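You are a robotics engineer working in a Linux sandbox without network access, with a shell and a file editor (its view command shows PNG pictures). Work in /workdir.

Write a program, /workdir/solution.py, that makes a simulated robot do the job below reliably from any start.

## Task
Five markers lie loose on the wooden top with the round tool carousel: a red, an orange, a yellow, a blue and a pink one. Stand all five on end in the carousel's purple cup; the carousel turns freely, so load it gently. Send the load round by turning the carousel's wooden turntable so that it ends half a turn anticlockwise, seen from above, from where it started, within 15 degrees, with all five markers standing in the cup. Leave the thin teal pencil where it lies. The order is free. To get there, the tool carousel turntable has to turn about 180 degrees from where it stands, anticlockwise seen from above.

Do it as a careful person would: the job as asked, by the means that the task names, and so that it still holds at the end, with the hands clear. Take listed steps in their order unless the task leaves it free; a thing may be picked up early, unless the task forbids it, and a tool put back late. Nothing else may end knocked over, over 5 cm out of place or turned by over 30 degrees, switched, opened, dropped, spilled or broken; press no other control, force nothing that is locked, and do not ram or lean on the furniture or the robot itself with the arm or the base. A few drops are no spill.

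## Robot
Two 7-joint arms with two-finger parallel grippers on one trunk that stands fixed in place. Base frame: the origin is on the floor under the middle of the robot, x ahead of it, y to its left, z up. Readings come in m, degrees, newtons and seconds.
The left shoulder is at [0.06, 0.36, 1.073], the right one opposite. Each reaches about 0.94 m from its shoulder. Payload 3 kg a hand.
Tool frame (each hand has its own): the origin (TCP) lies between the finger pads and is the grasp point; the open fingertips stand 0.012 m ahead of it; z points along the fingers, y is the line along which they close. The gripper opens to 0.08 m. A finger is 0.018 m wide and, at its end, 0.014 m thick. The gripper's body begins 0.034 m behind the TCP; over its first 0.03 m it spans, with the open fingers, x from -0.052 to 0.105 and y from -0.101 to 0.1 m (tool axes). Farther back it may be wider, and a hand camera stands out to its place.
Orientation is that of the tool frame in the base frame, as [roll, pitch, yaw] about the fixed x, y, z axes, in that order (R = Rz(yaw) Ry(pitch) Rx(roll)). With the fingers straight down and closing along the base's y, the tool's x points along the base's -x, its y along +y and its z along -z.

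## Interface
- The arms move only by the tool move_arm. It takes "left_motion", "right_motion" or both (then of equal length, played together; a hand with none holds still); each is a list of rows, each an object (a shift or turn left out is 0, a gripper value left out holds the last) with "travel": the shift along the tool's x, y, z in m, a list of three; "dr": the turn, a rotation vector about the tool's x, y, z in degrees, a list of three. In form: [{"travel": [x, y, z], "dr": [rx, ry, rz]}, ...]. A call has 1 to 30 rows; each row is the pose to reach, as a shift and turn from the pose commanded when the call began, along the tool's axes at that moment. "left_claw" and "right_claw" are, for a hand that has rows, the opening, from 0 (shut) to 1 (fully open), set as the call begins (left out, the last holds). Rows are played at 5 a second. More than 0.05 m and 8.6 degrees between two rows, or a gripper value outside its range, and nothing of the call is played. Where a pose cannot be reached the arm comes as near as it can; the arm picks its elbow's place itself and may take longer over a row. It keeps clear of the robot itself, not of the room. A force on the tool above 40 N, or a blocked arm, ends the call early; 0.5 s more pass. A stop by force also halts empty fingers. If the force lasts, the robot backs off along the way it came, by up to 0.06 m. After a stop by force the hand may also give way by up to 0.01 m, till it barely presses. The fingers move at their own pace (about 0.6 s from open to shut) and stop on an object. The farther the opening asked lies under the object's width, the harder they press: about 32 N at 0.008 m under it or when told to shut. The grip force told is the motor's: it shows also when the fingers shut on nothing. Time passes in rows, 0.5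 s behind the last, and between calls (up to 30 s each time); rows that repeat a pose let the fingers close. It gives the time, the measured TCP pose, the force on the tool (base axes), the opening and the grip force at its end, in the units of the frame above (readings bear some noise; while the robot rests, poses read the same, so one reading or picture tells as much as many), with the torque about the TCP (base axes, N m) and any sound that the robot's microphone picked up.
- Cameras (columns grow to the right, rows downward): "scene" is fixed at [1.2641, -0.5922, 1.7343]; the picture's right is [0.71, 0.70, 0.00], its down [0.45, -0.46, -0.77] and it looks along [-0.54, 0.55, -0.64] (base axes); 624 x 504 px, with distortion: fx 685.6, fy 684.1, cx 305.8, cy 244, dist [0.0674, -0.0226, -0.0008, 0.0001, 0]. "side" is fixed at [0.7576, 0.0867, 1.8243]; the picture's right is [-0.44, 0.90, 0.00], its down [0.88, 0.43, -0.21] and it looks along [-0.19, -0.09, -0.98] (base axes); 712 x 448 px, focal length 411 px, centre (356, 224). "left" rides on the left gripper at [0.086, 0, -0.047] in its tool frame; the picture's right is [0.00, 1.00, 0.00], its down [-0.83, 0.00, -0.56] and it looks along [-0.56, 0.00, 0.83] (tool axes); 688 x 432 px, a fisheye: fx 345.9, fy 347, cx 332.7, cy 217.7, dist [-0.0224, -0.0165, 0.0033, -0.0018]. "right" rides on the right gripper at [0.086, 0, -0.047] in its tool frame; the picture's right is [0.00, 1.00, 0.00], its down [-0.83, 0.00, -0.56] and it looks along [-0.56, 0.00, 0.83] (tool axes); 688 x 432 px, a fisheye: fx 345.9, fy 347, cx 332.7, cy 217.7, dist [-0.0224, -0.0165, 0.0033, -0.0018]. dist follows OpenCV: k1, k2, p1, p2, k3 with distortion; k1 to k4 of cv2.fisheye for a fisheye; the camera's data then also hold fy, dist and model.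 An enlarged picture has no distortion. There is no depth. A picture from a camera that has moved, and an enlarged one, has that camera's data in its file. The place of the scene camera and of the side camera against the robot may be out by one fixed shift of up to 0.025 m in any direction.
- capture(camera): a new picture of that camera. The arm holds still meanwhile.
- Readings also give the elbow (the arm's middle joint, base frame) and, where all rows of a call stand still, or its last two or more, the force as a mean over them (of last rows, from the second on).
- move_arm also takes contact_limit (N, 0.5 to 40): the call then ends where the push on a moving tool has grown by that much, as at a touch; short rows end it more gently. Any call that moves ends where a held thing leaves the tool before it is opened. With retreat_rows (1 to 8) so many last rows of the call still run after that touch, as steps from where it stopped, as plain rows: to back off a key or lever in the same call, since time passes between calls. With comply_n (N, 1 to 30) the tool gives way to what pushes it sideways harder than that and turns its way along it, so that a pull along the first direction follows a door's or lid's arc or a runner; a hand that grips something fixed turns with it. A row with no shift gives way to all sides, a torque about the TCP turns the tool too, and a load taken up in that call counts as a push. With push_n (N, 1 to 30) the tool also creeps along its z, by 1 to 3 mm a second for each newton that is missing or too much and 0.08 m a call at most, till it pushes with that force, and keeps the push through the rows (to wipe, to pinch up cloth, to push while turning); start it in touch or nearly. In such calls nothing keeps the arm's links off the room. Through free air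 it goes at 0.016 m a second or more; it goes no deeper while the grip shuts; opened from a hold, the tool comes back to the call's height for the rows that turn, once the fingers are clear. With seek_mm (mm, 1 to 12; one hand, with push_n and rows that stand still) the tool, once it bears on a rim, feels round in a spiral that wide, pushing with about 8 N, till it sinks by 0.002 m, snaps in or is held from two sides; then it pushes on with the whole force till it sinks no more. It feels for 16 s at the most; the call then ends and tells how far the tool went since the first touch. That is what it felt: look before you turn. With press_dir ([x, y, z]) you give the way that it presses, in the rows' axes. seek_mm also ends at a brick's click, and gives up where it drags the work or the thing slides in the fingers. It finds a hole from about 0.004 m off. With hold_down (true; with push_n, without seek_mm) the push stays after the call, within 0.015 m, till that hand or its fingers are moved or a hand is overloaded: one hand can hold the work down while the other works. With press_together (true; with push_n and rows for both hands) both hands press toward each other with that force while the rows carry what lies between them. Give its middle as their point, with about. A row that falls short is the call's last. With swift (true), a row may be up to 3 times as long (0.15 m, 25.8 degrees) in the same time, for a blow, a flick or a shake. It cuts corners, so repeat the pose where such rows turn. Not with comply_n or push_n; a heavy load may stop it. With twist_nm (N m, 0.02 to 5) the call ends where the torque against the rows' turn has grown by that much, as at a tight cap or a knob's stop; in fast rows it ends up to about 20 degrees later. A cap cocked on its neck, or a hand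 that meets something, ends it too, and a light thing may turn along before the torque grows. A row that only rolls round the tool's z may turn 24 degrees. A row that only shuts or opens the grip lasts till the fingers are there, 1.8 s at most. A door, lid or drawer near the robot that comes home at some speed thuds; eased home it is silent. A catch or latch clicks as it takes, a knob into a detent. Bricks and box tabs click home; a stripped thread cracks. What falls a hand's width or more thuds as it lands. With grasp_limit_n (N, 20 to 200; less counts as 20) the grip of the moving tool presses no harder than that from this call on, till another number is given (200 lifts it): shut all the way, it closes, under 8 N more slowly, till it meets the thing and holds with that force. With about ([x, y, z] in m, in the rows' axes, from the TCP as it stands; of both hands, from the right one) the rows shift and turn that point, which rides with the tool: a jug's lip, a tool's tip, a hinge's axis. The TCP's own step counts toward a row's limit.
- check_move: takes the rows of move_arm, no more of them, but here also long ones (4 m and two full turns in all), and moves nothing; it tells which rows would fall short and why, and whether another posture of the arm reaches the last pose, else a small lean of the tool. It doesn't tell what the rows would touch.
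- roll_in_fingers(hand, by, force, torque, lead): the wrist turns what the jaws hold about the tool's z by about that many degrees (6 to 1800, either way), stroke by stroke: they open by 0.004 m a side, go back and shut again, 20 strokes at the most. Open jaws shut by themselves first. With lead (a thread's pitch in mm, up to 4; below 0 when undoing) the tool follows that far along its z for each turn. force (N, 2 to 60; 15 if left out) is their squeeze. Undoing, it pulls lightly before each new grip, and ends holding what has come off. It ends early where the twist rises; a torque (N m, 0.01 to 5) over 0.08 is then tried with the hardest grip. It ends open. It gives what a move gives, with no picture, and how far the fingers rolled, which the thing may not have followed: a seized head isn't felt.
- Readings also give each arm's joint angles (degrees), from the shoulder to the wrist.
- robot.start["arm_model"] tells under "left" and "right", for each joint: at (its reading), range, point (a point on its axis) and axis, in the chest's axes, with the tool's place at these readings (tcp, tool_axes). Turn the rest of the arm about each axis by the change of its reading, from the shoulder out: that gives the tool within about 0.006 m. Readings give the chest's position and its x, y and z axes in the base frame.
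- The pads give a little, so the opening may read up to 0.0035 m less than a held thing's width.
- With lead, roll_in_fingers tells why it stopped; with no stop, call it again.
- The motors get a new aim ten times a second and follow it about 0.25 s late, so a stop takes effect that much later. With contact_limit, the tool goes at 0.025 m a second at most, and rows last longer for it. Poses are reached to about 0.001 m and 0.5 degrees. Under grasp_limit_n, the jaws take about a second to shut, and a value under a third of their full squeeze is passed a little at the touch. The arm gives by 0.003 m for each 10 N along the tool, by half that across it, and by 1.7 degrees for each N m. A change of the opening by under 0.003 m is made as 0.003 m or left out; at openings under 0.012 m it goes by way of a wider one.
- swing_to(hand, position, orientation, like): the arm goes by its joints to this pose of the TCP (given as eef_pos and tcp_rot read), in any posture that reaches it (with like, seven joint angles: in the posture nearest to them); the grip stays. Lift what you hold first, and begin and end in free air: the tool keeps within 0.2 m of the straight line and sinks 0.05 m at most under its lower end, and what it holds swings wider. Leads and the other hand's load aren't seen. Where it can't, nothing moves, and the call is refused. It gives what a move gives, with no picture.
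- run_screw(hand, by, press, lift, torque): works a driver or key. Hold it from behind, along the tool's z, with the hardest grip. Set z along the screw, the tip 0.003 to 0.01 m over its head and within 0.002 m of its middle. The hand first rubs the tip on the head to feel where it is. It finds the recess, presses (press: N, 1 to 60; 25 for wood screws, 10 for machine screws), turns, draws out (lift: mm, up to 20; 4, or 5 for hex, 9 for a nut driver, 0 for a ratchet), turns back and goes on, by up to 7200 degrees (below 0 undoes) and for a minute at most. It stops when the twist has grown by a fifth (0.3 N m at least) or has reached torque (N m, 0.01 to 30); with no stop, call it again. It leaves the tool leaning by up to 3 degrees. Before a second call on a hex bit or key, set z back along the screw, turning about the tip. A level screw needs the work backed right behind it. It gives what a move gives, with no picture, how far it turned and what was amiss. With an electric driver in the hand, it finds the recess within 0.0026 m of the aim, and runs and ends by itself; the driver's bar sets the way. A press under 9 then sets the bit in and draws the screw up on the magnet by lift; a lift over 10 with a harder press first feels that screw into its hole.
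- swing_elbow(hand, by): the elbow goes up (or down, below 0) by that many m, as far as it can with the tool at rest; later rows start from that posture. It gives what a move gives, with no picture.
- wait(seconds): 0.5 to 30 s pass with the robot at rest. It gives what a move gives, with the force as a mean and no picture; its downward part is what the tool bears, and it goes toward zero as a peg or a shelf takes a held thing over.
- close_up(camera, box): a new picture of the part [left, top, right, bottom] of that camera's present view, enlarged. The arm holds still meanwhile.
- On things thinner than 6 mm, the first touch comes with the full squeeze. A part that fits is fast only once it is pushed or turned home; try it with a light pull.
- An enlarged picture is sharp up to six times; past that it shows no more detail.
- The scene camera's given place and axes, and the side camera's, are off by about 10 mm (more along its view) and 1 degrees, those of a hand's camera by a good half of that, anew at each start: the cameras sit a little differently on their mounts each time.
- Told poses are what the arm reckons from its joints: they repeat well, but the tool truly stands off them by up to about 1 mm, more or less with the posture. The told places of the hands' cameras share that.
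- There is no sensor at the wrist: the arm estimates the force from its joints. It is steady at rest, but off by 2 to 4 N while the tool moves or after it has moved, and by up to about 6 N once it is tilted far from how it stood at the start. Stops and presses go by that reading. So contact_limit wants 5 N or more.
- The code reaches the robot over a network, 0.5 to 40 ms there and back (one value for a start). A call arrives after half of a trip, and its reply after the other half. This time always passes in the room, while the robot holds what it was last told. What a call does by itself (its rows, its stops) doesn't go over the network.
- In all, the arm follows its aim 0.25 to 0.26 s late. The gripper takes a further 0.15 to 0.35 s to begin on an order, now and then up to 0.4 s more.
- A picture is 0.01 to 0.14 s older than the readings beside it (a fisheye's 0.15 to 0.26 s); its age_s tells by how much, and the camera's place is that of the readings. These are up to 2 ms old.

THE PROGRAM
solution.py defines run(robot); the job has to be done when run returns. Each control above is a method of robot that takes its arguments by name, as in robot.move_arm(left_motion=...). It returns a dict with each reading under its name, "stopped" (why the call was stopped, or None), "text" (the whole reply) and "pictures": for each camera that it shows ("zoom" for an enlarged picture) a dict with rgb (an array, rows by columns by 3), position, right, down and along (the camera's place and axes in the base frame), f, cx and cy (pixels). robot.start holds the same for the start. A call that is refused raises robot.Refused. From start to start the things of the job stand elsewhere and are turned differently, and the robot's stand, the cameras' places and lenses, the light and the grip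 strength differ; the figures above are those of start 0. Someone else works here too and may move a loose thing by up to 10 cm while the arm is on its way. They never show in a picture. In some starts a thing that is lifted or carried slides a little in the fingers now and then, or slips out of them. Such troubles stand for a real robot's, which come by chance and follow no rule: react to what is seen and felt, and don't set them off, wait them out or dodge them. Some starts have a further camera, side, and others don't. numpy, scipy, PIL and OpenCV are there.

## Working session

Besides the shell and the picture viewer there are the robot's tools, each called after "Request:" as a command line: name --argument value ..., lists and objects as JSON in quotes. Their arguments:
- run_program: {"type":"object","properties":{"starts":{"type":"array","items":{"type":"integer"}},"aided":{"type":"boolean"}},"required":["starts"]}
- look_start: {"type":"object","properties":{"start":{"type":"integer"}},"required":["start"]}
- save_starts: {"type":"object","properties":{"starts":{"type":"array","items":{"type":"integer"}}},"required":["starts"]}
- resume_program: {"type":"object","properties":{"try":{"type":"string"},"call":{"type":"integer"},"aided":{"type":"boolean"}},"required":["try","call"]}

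Start 0 reads:
t: 0.0
left_eef_pos: [0.5327, 0.2971, 1.1263]
left_tcp_rot: [180.0, 0.0, 179.9]
left_force: [0.0, 0.0, 0.0]
left_torque: [0.0, 0.0, 0.0]
left_gripper_width: 0.08
left_gripper_force: 0.0
left_joint angles: [0.9, -14.4, 6.2, 126.2, 1.6, 68.1, 6.2]
left_elbow: [0.0611, 0.3511, 1.3991]
right_eef_pos: [0.6186, -0.1838, 1.1774]
right_tcp_rot: [-180.0, 0.0, -180.0]
right_force: [0.0, 0.0, 0.0]
right_torque: [0.0, 0.0, 0.0]
right_gripper_width: 0.08
right_gripper_force: 0.1
right_joint angles: [12.7, 4.2, 5.0, 97.6, -0.4, 78.2, 17.8]
right_elbow: [0.1611, -0.3299, 1.382]
chest position: [-0.0001, -0.0, 1.0729]
chest axes: [[1.0, -0.0004, 0.0], [0.0004, 1.0, 0.0], [0.0, 0.0, 1.0]]
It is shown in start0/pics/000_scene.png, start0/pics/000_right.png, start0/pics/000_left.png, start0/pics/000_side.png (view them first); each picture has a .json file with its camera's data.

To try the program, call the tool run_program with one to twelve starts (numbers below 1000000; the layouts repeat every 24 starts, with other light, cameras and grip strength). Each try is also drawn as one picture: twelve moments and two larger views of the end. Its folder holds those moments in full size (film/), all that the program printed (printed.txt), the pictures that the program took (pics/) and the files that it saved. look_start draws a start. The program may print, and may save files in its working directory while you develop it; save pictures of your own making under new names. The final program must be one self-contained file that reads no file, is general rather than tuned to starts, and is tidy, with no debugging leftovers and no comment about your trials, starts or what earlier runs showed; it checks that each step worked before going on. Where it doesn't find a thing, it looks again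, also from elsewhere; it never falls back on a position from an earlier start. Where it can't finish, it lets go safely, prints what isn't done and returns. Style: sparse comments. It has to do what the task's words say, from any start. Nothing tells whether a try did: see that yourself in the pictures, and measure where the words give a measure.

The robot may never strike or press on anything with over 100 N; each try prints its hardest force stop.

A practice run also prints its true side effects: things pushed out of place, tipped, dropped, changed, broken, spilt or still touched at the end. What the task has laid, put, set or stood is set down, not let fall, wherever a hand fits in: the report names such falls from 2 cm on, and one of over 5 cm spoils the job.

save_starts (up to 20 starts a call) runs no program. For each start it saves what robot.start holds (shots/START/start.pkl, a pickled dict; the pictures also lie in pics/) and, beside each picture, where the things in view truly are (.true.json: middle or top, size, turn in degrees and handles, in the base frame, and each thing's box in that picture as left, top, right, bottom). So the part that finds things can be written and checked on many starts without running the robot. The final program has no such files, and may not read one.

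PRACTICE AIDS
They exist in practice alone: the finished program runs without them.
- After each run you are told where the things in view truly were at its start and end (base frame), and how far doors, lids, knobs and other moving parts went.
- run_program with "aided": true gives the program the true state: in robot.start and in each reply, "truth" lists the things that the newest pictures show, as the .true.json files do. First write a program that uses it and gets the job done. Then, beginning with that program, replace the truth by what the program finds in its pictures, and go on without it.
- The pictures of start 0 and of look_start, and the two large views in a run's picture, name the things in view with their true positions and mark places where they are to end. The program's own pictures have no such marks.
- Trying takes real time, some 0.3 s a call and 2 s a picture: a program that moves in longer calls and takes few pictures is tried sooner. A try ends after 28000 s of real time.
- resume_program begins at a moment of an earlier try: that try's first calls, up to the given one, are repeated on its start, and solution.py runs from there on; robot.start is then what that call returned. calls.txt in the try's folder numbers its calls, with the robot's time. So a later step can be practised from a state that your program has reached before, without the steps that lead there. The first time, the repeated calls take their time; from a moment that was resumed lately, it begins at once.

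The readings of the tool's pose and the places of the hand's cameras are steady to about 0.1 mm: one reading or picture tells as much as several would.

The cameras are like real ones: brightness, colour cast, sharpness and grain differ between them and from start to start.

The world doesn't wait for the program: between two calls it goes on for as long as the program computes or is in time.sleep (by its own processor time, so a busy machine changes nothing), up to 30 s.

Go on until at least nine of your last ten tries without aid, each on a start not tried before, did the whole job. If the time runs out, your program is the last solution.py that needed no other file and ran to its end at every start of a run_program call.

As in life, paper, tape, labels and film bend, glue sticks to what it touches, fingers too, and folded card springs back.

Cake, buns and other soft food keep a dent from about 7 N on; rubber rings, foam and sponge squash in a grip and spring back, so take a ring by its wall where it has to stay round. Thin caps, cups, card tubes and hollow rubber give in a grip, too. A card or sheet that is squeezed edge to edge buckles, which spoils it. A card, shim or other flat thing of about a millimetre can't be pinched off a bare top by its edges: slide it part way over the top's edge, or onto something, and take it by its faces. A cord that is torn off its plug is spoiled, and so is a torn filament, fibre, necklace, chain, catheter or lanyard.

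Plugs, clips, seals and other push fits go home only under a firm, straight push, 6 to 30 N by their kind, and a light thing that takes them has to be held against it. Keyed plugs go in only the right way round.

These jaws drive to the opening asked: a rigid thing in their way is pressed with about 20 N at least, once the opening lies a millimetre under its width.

```bash
cd /workdir; ls -laR . | head -50; cat start0/pics/*.json; nproc; free -g; python3 -c "import cv2, scipy, numpy; print(cv2.__version__, scipy.__version__, numpy.__version__)"
```

```text
.:
total 16
drwxr-xr-x  4 agent agent 4096 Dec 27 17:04 .
drwxr-xr-x 22 root  root  4096 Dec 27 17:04 ..
drwxr-xr-x  2 agent agent 4096 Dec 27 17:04 pics
drwxr-xr-x  3 agent agent 4096 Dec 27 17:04 start0

./pics:
total 8
drwxr-xr-x 2 agent agent 4096 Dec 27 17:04 .
drwxr-xr-x 4 agent agent 4096 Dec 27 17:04 ..

./start0:
total 12
drwxr-xr-x 3 agent agent 4096 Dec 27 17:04 .
drwxr-xr-x 4 agent agent 4096 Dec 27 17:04 ..
drwxr-xr-x 2 agent agent 4096 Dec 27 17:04 pics

./start0/pics:
total 1860
drwxr-xr-x 2 agent agent   4096 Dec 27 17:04 .
drwxr-xr-x 3 agent agent   4096 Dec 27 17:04 ..
-rw-r--r-- 1 agent agent    271 Jan  1  1970 000_left.json
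-rw-r--r-- 1 agent agent 371078 Jan  1  1970 000_left.png
-rw-r--r-- 1 agent agent    271 Jan  1  1970 000_right.json
-rw-r--r-- 1 agent agent 501903 Jan  1  1970 000_right.png
-rw-r--r-- 1 agent agent    274 Jan  1  1970 000_scene.json
-rw-r--r-- 1 agent agent 474241 Jan  1  1970 000_scene.png
-rw-r--r-- 1 agent agent    197 Jan  1  1970 000_side.json
-rw-r--r-- 1 agent agent 524365 Jan  1  1970 000_side.png
{"position": [0.4464, 0.297, 1.1729], "right": [0.0008, 1.0, 0.0002], "down": [0.827, -0.0007, 0.5622], "along": [0.5622, -0.0002, -0.827], "f": 345.9, "cx": 332.7, "cy": 217.7, "fy": 347.0, "dist": [-0.0224, -0.0165, 0.0033, -0.0018], "model": "fisheye", "age_s": 0.182}{"position": [0.5334, -0.1839, 1.225], "right": [-0.0003, 1.0, -0.0002], "down": [0.8275, 0.0004, 0.5615], "along": [0.5615, 0.0, -0.8275], "f": 345.9, "cx": 332.7, "cy": 217.7, "fy": 347.0, "dist": [-0.0224, -0.0165, 0.0033, -0.0018], "model": "fisheye", "age_s": 0.236}{"position": [1.2641, -0.5922, 1.7343], "right": [0.7141, 0.7, 0.0], "down": [0.4486, -0.4576, -0.7677], "along": [-0.5374, 0.5482, -0.6408], "f": 685.6, "cx": 305.8, "cy": 244.0, "fy": 684.1, "dist": [0.0674, -0.0226, -0.0008, 0.0001, 0], "model": "radial", "age_s": 0.044}{"position": [0.7576, 0.0867, 1.8243], "right": [-0.4426, 0.8967, 0.0], "down": [0.8773, 0.433, -0.2072], "along": [-0.1858, -0.0917, -0.9783], "f": 410.8, "cx": 356.0, "cy": 224.0, "age_s": 0.049}2
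               total        used        free      shared  buff/cache   available
Mem:               3           0           3           0           0           3
Swap:              0           0           0
4.12.0 1.16.1 2.3.5
```

View /workdir/start0/pics/000_scene.png

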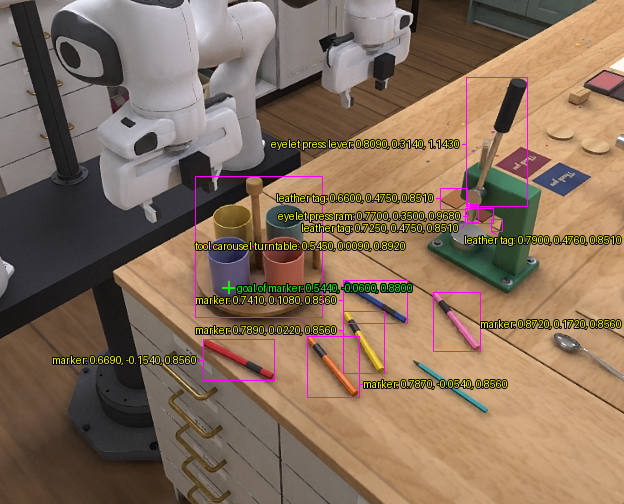

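View /workdir/start0/pics/000_right.png

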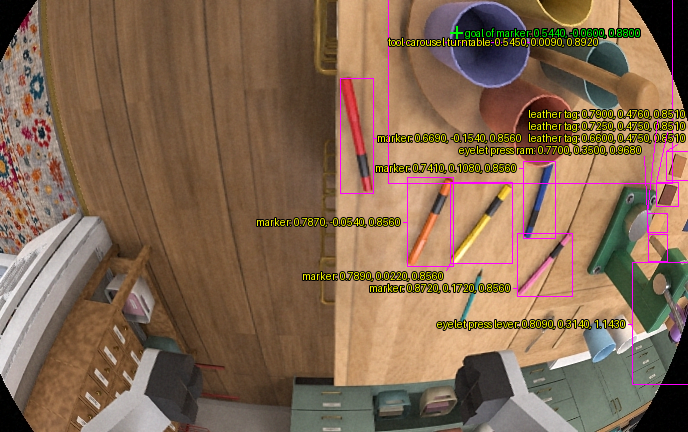

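View /workdir/start0/pics/000_left.png

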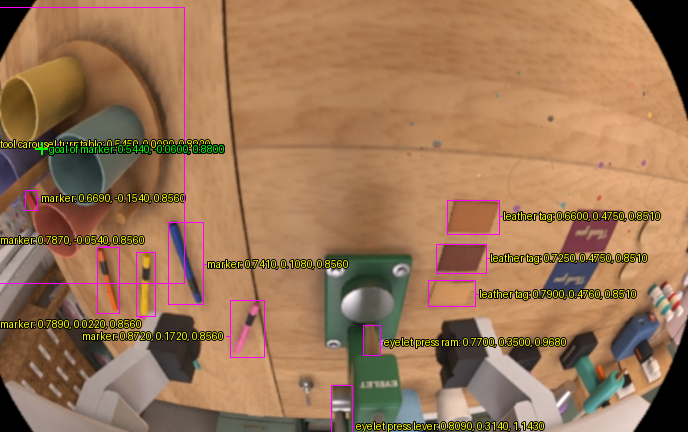

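View /workdir/start0/pics/000_side.png

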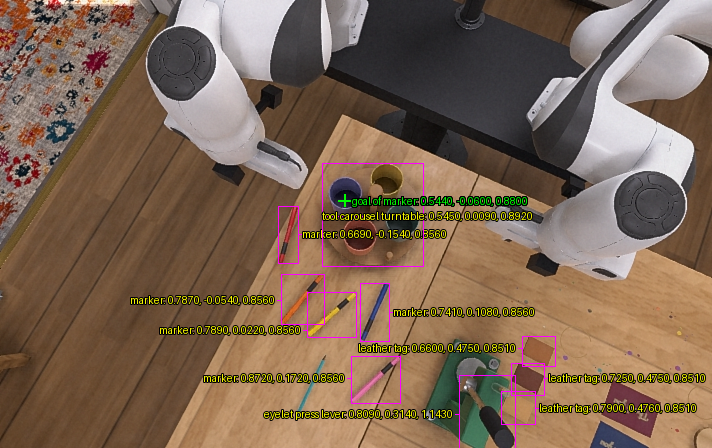

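Request:
save_starts --starts '[0,1,2,3,4,5,6,7,8,9,10,11,12,13,14,15,16,17,18,19]'

```text
shots/0: start.pkl, pics/000_scene.true.json, pics/000_right.true.json, pics/000_left.true.json, pics/000_side.true.json
shots/1: start.pkl, pics/000_scene.true.json, pics/000_right.true.json, pics/000_left.true.json, pics/000_side.true.json
shots/2: start.pkl, pics/000_scene.true.json, pics/000_right.true.json, pics/000_left.true.json, pics/000_side.true.json
shots/3: start.pkl, pics/000_scene.true.json, pics/000_right.true.json, pics/000_left.true.json, pics/000_side.true.json
shots/4: start.pkl, pics/000_scene.true.json, pics/000_right.true.json, pics/000_left.true.json, pics/000_side.true.json
shots/5: start.pkl, pics/000_scene.true.json, pics/000_right.true.json, pics/000_left.true.json, pics/000_side.true.json
shots/6: start.pkl, pics/000_scene.true.json, pics/000_right.true.json, pics/000_left.true.json, pics/000_side.true.json
shots/7: start.pkl, pics/000_scene.true.json, pics/000_right.true.json, pics/000_left.true.json, pics/000_side.true.json
shots/8: start.pkl, pics/000_scene.true.json, pics/000_right.true.json, pics/000_left.true.json, pics/000_side.true.json
shots/9: start.pkl, pics/000_scene.true.json, pics/000_right.true.json, pics/000_left.true.json, pics/000_side.true.json
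shots/10: start.pkl, pics/000_scene.true.json, pics/000_right.true.json, pics/000_left.true.json, pics/000_side.true.json
shots/11: start.pkl, pics/000_scene.true.json, pics/000_right.true.json, pics/000_left.true.json, pics/000_side.true.json
shots/12: start.pkl, pics/000_scene.true.json, pics/000_right.true.json, pics/000_left.true.json, pics/000_side.true.json
shots/13: start.pkl, pics/000_scene.true.json, pics/000_right.true.json, pics/000_left.true.json, pics/000_side.true.json
shots/14: start.pkl, pics/000_scene.true.json, pics/000_right.true.json, pics/000_left.true.json, pics/000_side.true.json
shots/15: start.pkl, pics/000_scene.true.json, pics/000_right.true.json, pics/000_left.true.json, pics/000_side.true.json
shots/16: start.pkl, pics/000_scene.true.json, pics/000_right.true.json, pics/000_left.true.json, pics/000_side.true.json
shots/17: start.pkl, pics/000_scene.true.json, pics/000_right.true.json, pics/000_left.true.json, pics/000_side.true.json
shots/18: start.pkl, pics/000_scene.true.json, pics/000_right.true.json, pics/000_left.true.json, pics/000_side.true.json
shots/19: start.pkl, pics/000_scene.true.json, pics/000_right.true.json, pics/000_left.true.json, pics/000_side.true.json
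```

```bash
cd /workdir; ls shots/0 shots/0/pics; python3 -c "
import json,pickle
print(json.dumps(json.load(open('shots/0/pics/000_scene.true.json')),indent=0).replace('\n',' '))
s=pickle.load(open('shots/0/start.pkl','rb'))
for k,v in s.items():
    if k=='pictures':
        for c,p in v.items(): print(c,{a:(b if a!='rgb' else b.shape) for a,b in p.items()})
    else: print(k,repr(v))
"
```

```text
shots/0:
pics
start.pkl

shots/0/pics:
000_left.json
000_left.png
000_left.true.json
000_right.json
000_right.png
000_right.true.json
000_scene.json
000_scene.png
000_scene.true.json
000_side.json
000_side.png
000_side.true.json
{ "time_s": 0.0, "things": [ { "name": "marker", "centre": [ 0.669, -0.154, 0.856 ], "size": [ 0.138, 0.013, 0.011 ], "yaw": -167.0, "tilt": 0, "foot_top_z": [ 0.85, 0.861 ], "box": [ 203, 339, 274, 380 ] }, { "name": "empty carousel cup", "top": [ 0.544, -0.06, 0.88 ], "size": [ 0.046, 0.046 ], "yaw": 0.0 }, { "name": "marker", "centre": [ 0.787, -0.054, 0.856 ], "size": [ 0.138, 0.013, 0.011 ], "yaw": -13.0, "tilt": 0, "foot_top_z": [ 0.85, 0.861 ], "box": [ 307, 336, 359, 397 ] }, { "name": "marker", "centre": [ 0.789, 0.022, 0.856 ], "size": [ 0.138, 0.013, 0.011 ], "yaw": -23.0, "tilt": 0, "foot_top_z": [ 0.85, 0.861 ], "box": [ 343, 311, 384, 373 ] }, { "name": "marker", "centre": [ 0.741, 0.108, 0.856 ], "size": [ 0.138, 0.013, 0.011 ], "yaw": -179.0, "tilt": 0, "foot_top_z": [ 0.85, 0.861 ], "box": [ 343, 280, 407, 323 ] }, { "name": "marker", "centre": [ 0.872, 0.172, 0.856 ], "size": [ 0.138, 0.013, 0.011 ], "yaw": -23.0, "tilt": 0, "foot_top_z": [ 0.85, 0.861 ], "box": [ 433, 292, 480, 351 ] }, { "name": "tool carousel turntable", "centre": [ 0.545, 0.009, 0.892 ], "handles": [ [ 0.619, 0.083, 0.91 ] ], "moves": "turns", "axis": [ 0.0, 0.0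, 1.0 ], "pivot": [ 0.544, 0.008, 0.87 ], "now": 0.0, "shut_open": [ 0.0, 360.0 ], "box": [ 195, 176, 322, 317 ] }, { "name": "eyelet press lever", "centre": [ 0.809, 0.314, 1.143 ], "handles": [ [ 0.816, 0.314, 1.2 ] ], "moves": "turns", "axis": [ 0.0, -1.0, 0.0 ], "pivot": [ 0.79, 0.314, 1.01 ], "now": -0.0, "shut_open": [ 0.0, 80.0 ], "box": [ 466, 77, 527, 206 ] }, { "name": "eyelet press ram", "centre": [ 0.77, 0.35, 0.968 ], "moves": "slides", "axis": [ 0.0, 0.0, -1.0 ], "now": -0.0, "shut_open": [ -0.001, 0.036 ], "box": [ 467, 204, 478, 222 ] }, { "name": "leather tag", "centre": [ 0.66, 0.475, 0.851 ], "size": [ 0.06, 0.044, 0.003 ], "yaw": -91.0, "tilt": 0, "foot_top_z": [ 0.85, 0.853 ], "box": [ 440, 188, 467, 209 ] }, { "name": "leather tag", "centre": [ 0.725, 0.475, 0.851 ], "size": [ 0.06, 0.044, 0.003 ], "yaw": -92.0, "tilt": 0, "foot_top_z": [ 0.85, 0.853 ], "box": [ 465, 208, 493, 223 ] }, { "name": "leather tag", "centre": [ 0.79, 0.476, 0.851 ], "size": [ 0.06, 0.044, 0.003 ], "yaw": -92.0, "tilt": 0, "foot_top_z": [ 0.85, 0.853 ], "box": [ 491, 219, 502, 231 ] } ] }
stopped None
text 't: 0.0\nleft_eef_pos: [0.5327, 0.2971, 1.1263]\nleft_tcp_rot: [180.0, 0.0, 179.9]\nleft_force: [0.0, 0.0, 0.0]\nleft_torque: [0.0, 0.0, 0.0]\nleft_gripper_width: 0.08\nleft_gripper_force: 0.0\nleft_joint angles: [0.9, -14.4, 6.2, 126.2, 1.6, 68.1, 6.2]\nleft_elbow: [0.0611, 0.3511, 1.3991]\nright_eef_pos: [0.6186, -0.1838, 1.1774]\nright_tcp_rot: [-180.0, 0.0, -180.0]\nright_force: [0.0, 0.0, 0.0]\nright_torque: [0.0, 0.0, 0.0]\nright_gripper_width: 0.08\nright_gripper_force: 0.1\nright_joint angles: [12.7, 4.2, 5.0, 97.6, -0.4, 78.2, 17.8]\nright_elbow: [0.1611, -0.3299, 1.382]\nchest position: [-0.0001, -0.0, 1.0729]\nchest axes: [[1.0, -0.0004, 0.0], [0.0004, 1.0, 0.0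], [0.0, 0.0, 1.0]]'
t 0.0
left_eef_pos [0.5327, 0.2971, 1.1263]
left_tcp_rot [180.0, 0.0, 179.9]
left_force [0.0, 0.0, 0.0]
left_torque [0.0, 0.0, 0.0]
left_gripper_width 0.08
left_gripper_force 0.0
left_joint angles [0.9, -14.4, 6.2, 126.2, 1.6, 68.1, 6.2]
left_elbow [0.0611, 0.3511, 1.3991]
right_eef_pos [0.6186, -0.1838, 1.1774]
right_tcp_rot [-180.0, 0.0, -180.0]
right_force [0.0, 0.0, 0.0]
right_torque [0.0, 0.0, 0.0]
right_gripper_width 0.08
right_gripper_force 0.1
right_joint angles [12.7, 4.2, 5.0, 97.6, -0.4, 78.2, 17.8]
right_elbow [0.1611, -0.3299, 1.382]
chest position [-0.0001, -0.0, 1.0729]
chest axes [[1.0, -0.0004, 0.0], [0.0004, 1.0, 0.0], [0.0, 0.0, 1.0]]
scene {'position': array([ 1.2641, -0.5922,  1.7343]), 'right': array([0.7141, 0.7   , 0.    ]), 'down': array([ 0.4486, -0.4576, -0.7677]), 'along': array([-0.5374,  0.5482, -0.6408]), 'f': 685.6, 'cx': 305.8, 'cy': 244.0, 'fy': 684.1, 'dist': array([ 0.0674, -0.0226, -0.0008,  0.0001,  0.    ]), 'model': 'radial', 'age_s': 0.044, 'rgb': (504, 624, 3)}
right {'position': array([ 0.5334, -0.1839,  1.225 ]), 'right': array([-3.e-04,  1.e+00, -2.e-04]), 'down': array([8.275e-01, 4.000e-04, 5.615e-01]), 'along': array([ 0.5615,  0.    , -0.8275]), 'f': 345.9, 'cx': 332.7, 'cy': 217.7, 'fy': 347.0, 'dist': array([-0.0224, -0.0165,  0.0033, -0.0018]), 'model': 'fisheye', 'age_s': 0.236, 'rgb': (432, 688, 3)}
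left {'position': array([0.4464, 0.297 , 1.1729]), 'right': array([8.e-04, 1.e+00, 2.e-04]), 'down': array([ 8.270e-01, -7.000e-04,  5.622e-01]), 'along': array([ 5.622e-01, -2.000e-04, -8.270e-01]), 'f': 345.9, 'cx': 332.7, 'cy': 217.7, 'fy': 347.0, 'dist': array([-0.0224, -0.0165,  0.0033, -0.0018]), 'model': 'fisheye', 'age_s': 0.182, 'rgb': (432, 688, 3)}
side {'position': array([0.7576, 0.0867, 1.8243]), 'right': array([-0.4426,  0.8967,  0.    ]), 'down': array([ 0.8773,  0.433 , -0.2072]), 'along': array([-0.1858, -0.0917, -0.9783]), 'f': 410.8, 'cx': 356.0, 'cy': 224.0, 'age_s': 0.049, 'rgb': (448, 712, 3)}
arm_model {'left': {'at': [0.88, -14.44, 6.17, 126.21, 1.63, 68.12, 6.22], 'range': [[-164.0, 164.0], [-99.0, 99.0], [-164.0, 164.0], [6.0, 174.0], [-164.0, 164.0], [-33.0, 179.0], [-209.0, 119.0]], 'point': [[0.06, 0.36, 0.0], [0.06, 0.36, 0.0], [-0.0188, 0.3612, 0.306], [0.0605, 0.3511, 0.3265], [0.4451, 0.3066, 0.2601], [0.4451, 0.3066, 0.2601], [0.5326, 0.2971, 0.1532]], 'axis': [[0.0, 0.0, -1.0], [0.0154, 0.9999, 0.0], [0.2493, -0.0038, -0.9684], [0.1195, 0.9925, 0.0268], [-0.9227, 0.101, 0.3721], [0.109, 0.994, 0.0005], [-0.0006, -0.0004, 1.0]], 'slides': [False, False, False, False, False, False, False], 'tcp': [0.5327, 0.2971, 0.0532], 'tool_axes': [[-1.0, 0.0008, -0.0006], [0.0008, 1.0, 0.0004], [0.0006, 0.0004, -1.0]]}, 'right': {'at': [12.74, 4.22, 4.97, 97.59, -0.37, 78.24, 17.76], 'range': [[-164.0, 164.0], [-99.0, 99.0], [-164.0, 164.0], [6.0, 174.0], [-164.0, 164.0], [-33.0, 179.0], [-209.0, 119.0]], 'point': [[0.06, -0.36, 0.0], [0.06, -0.36, 0.0], [0.0827, -0.3549, 0.3151], [0.161, -0.3298, 0.3091], [0.5352, -0.2104, 0.3114], [0.5352, -0.2104, 0.3114], [0.619, -0.1836, 0.2044]], 'axis': [[0.0, 0.0, 1.0], [-0.2205, 0.9754, 0.0], [0.0718, 0.0162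, 0.9973], [-0.304, 0.9527, 0.0064], [0.9322, 0.2988, -0.2043], [-0.3052, 0.9523, 0.0001], [-0.0005, -0.0001, -1.0]], 'slides': [False, False, False, False, False, False, False], 'tcp': [0.6189, -0.1836, 0.1044], 'tool_axes': [[-1.0, -0.0002, 0.0005], [-0.0002, 1.0, -0.0001], [-0.0005, -0.0001, -1.0]]}}
```

Request:
save_starts --starts '[20,21,22,23,24,25,26,27,28,29,30,31,32,33,34,35,36,37,38,39]'

```text
shots/20: start.pkl, pics/000_scene.true.json, pics/000_right.true.json, pics/000_left.true.json, pics/000_side.true.json
shots/21: start.pkl, pics/000_scene.true.json, pics/000_right.true.json, pics/000_left.true.json, pics/000_side.true.json
shots/22: start.pkl, pics/000_scene.true.json, pics/000_right.true.json, pics/000_left.true.json, pics/000_side.true.json
shots/23: start.pkl, pics/000_scene.true.json, pics/000_right.true.json, pics/000_left.true.json, pics/000_side.true.json
shots/24: start.pkl, pics/000_scene.true.json, pics/000_right.true.json, pics/000_left.true.json, pics/000_side.true.json
shots/25: start.pkl, pics/000_scene.true.json, pics/000_right.true.json, pics/000_left.true.json, pics/000_side.true.json
shots/26: start.pkl, pics/000_scene.true.json, pics/000_right.true.json, pics/000_left.true.json, pics/000_side.true.json
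shots/27: start.pkl, pics/000_scene.true.json, pics/000_right.true.json, pics/000_left.true.json, pics/000_side.true.json
shots/28: start.pkl, pics/000_scene.true.json, pics/000_right.true.json, pics/000_left.true.json, pics/000_side.true.json
shots/29: start.pkl, pics/000_scene.true.json, pics/000_right.true.json, pics/000_left.true.json, pics/000_side.true.json
shots/30: start.pkl, pics/000_scene.true.json, pics/000_right.true.json, pics/000_left.true.json, pics/000_side.true.json
shots/31: start.pkl, pics/000_scene.true.json, pics/000_right.true.json, pics/000_left.true.json, pics/000_side.true.json
shots/32: start.pkl, pics/000_scene.true.json, pics/000_right.true.json, pics/000_left.true.json, pics/000_side.true.json
shots/33: start.pkl, pics/000_scene.true.json, pics/000_right.true.json, pics/000_left.true.json, pics/000_side.true.json
shots/34: start.pkl, pics/000_scene.true.json, pics/000_right.true.json, pics/000_left.true.json, pics/000_side.true.json
shots/35: start.pkl, pics/000_scene.true.json, pics/000_right.true.json, pics/000_left.true.json, pics/000_side.true.json
shots/36: start.pkl, pics/000_scene.true.json, pics/000_right.true.json, pics/000_left.true.json, pics/000_side.true.json
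shots/37: start.pkl, pics/000_scene.true.json, pics/000_right.true.json, pics/000_left.true.json, pics/000_side.true.json
shots/38: start.pkl, pics/000_scene.true.json, pics/000_right.true.json, pics/000_left.true.json, pics/000_side.true.json
shots/39: start.pkl, pics/000_scene.true.json, pics/000_right.true.json, pics/000_left.true.json, pics/000_side.true.json
```

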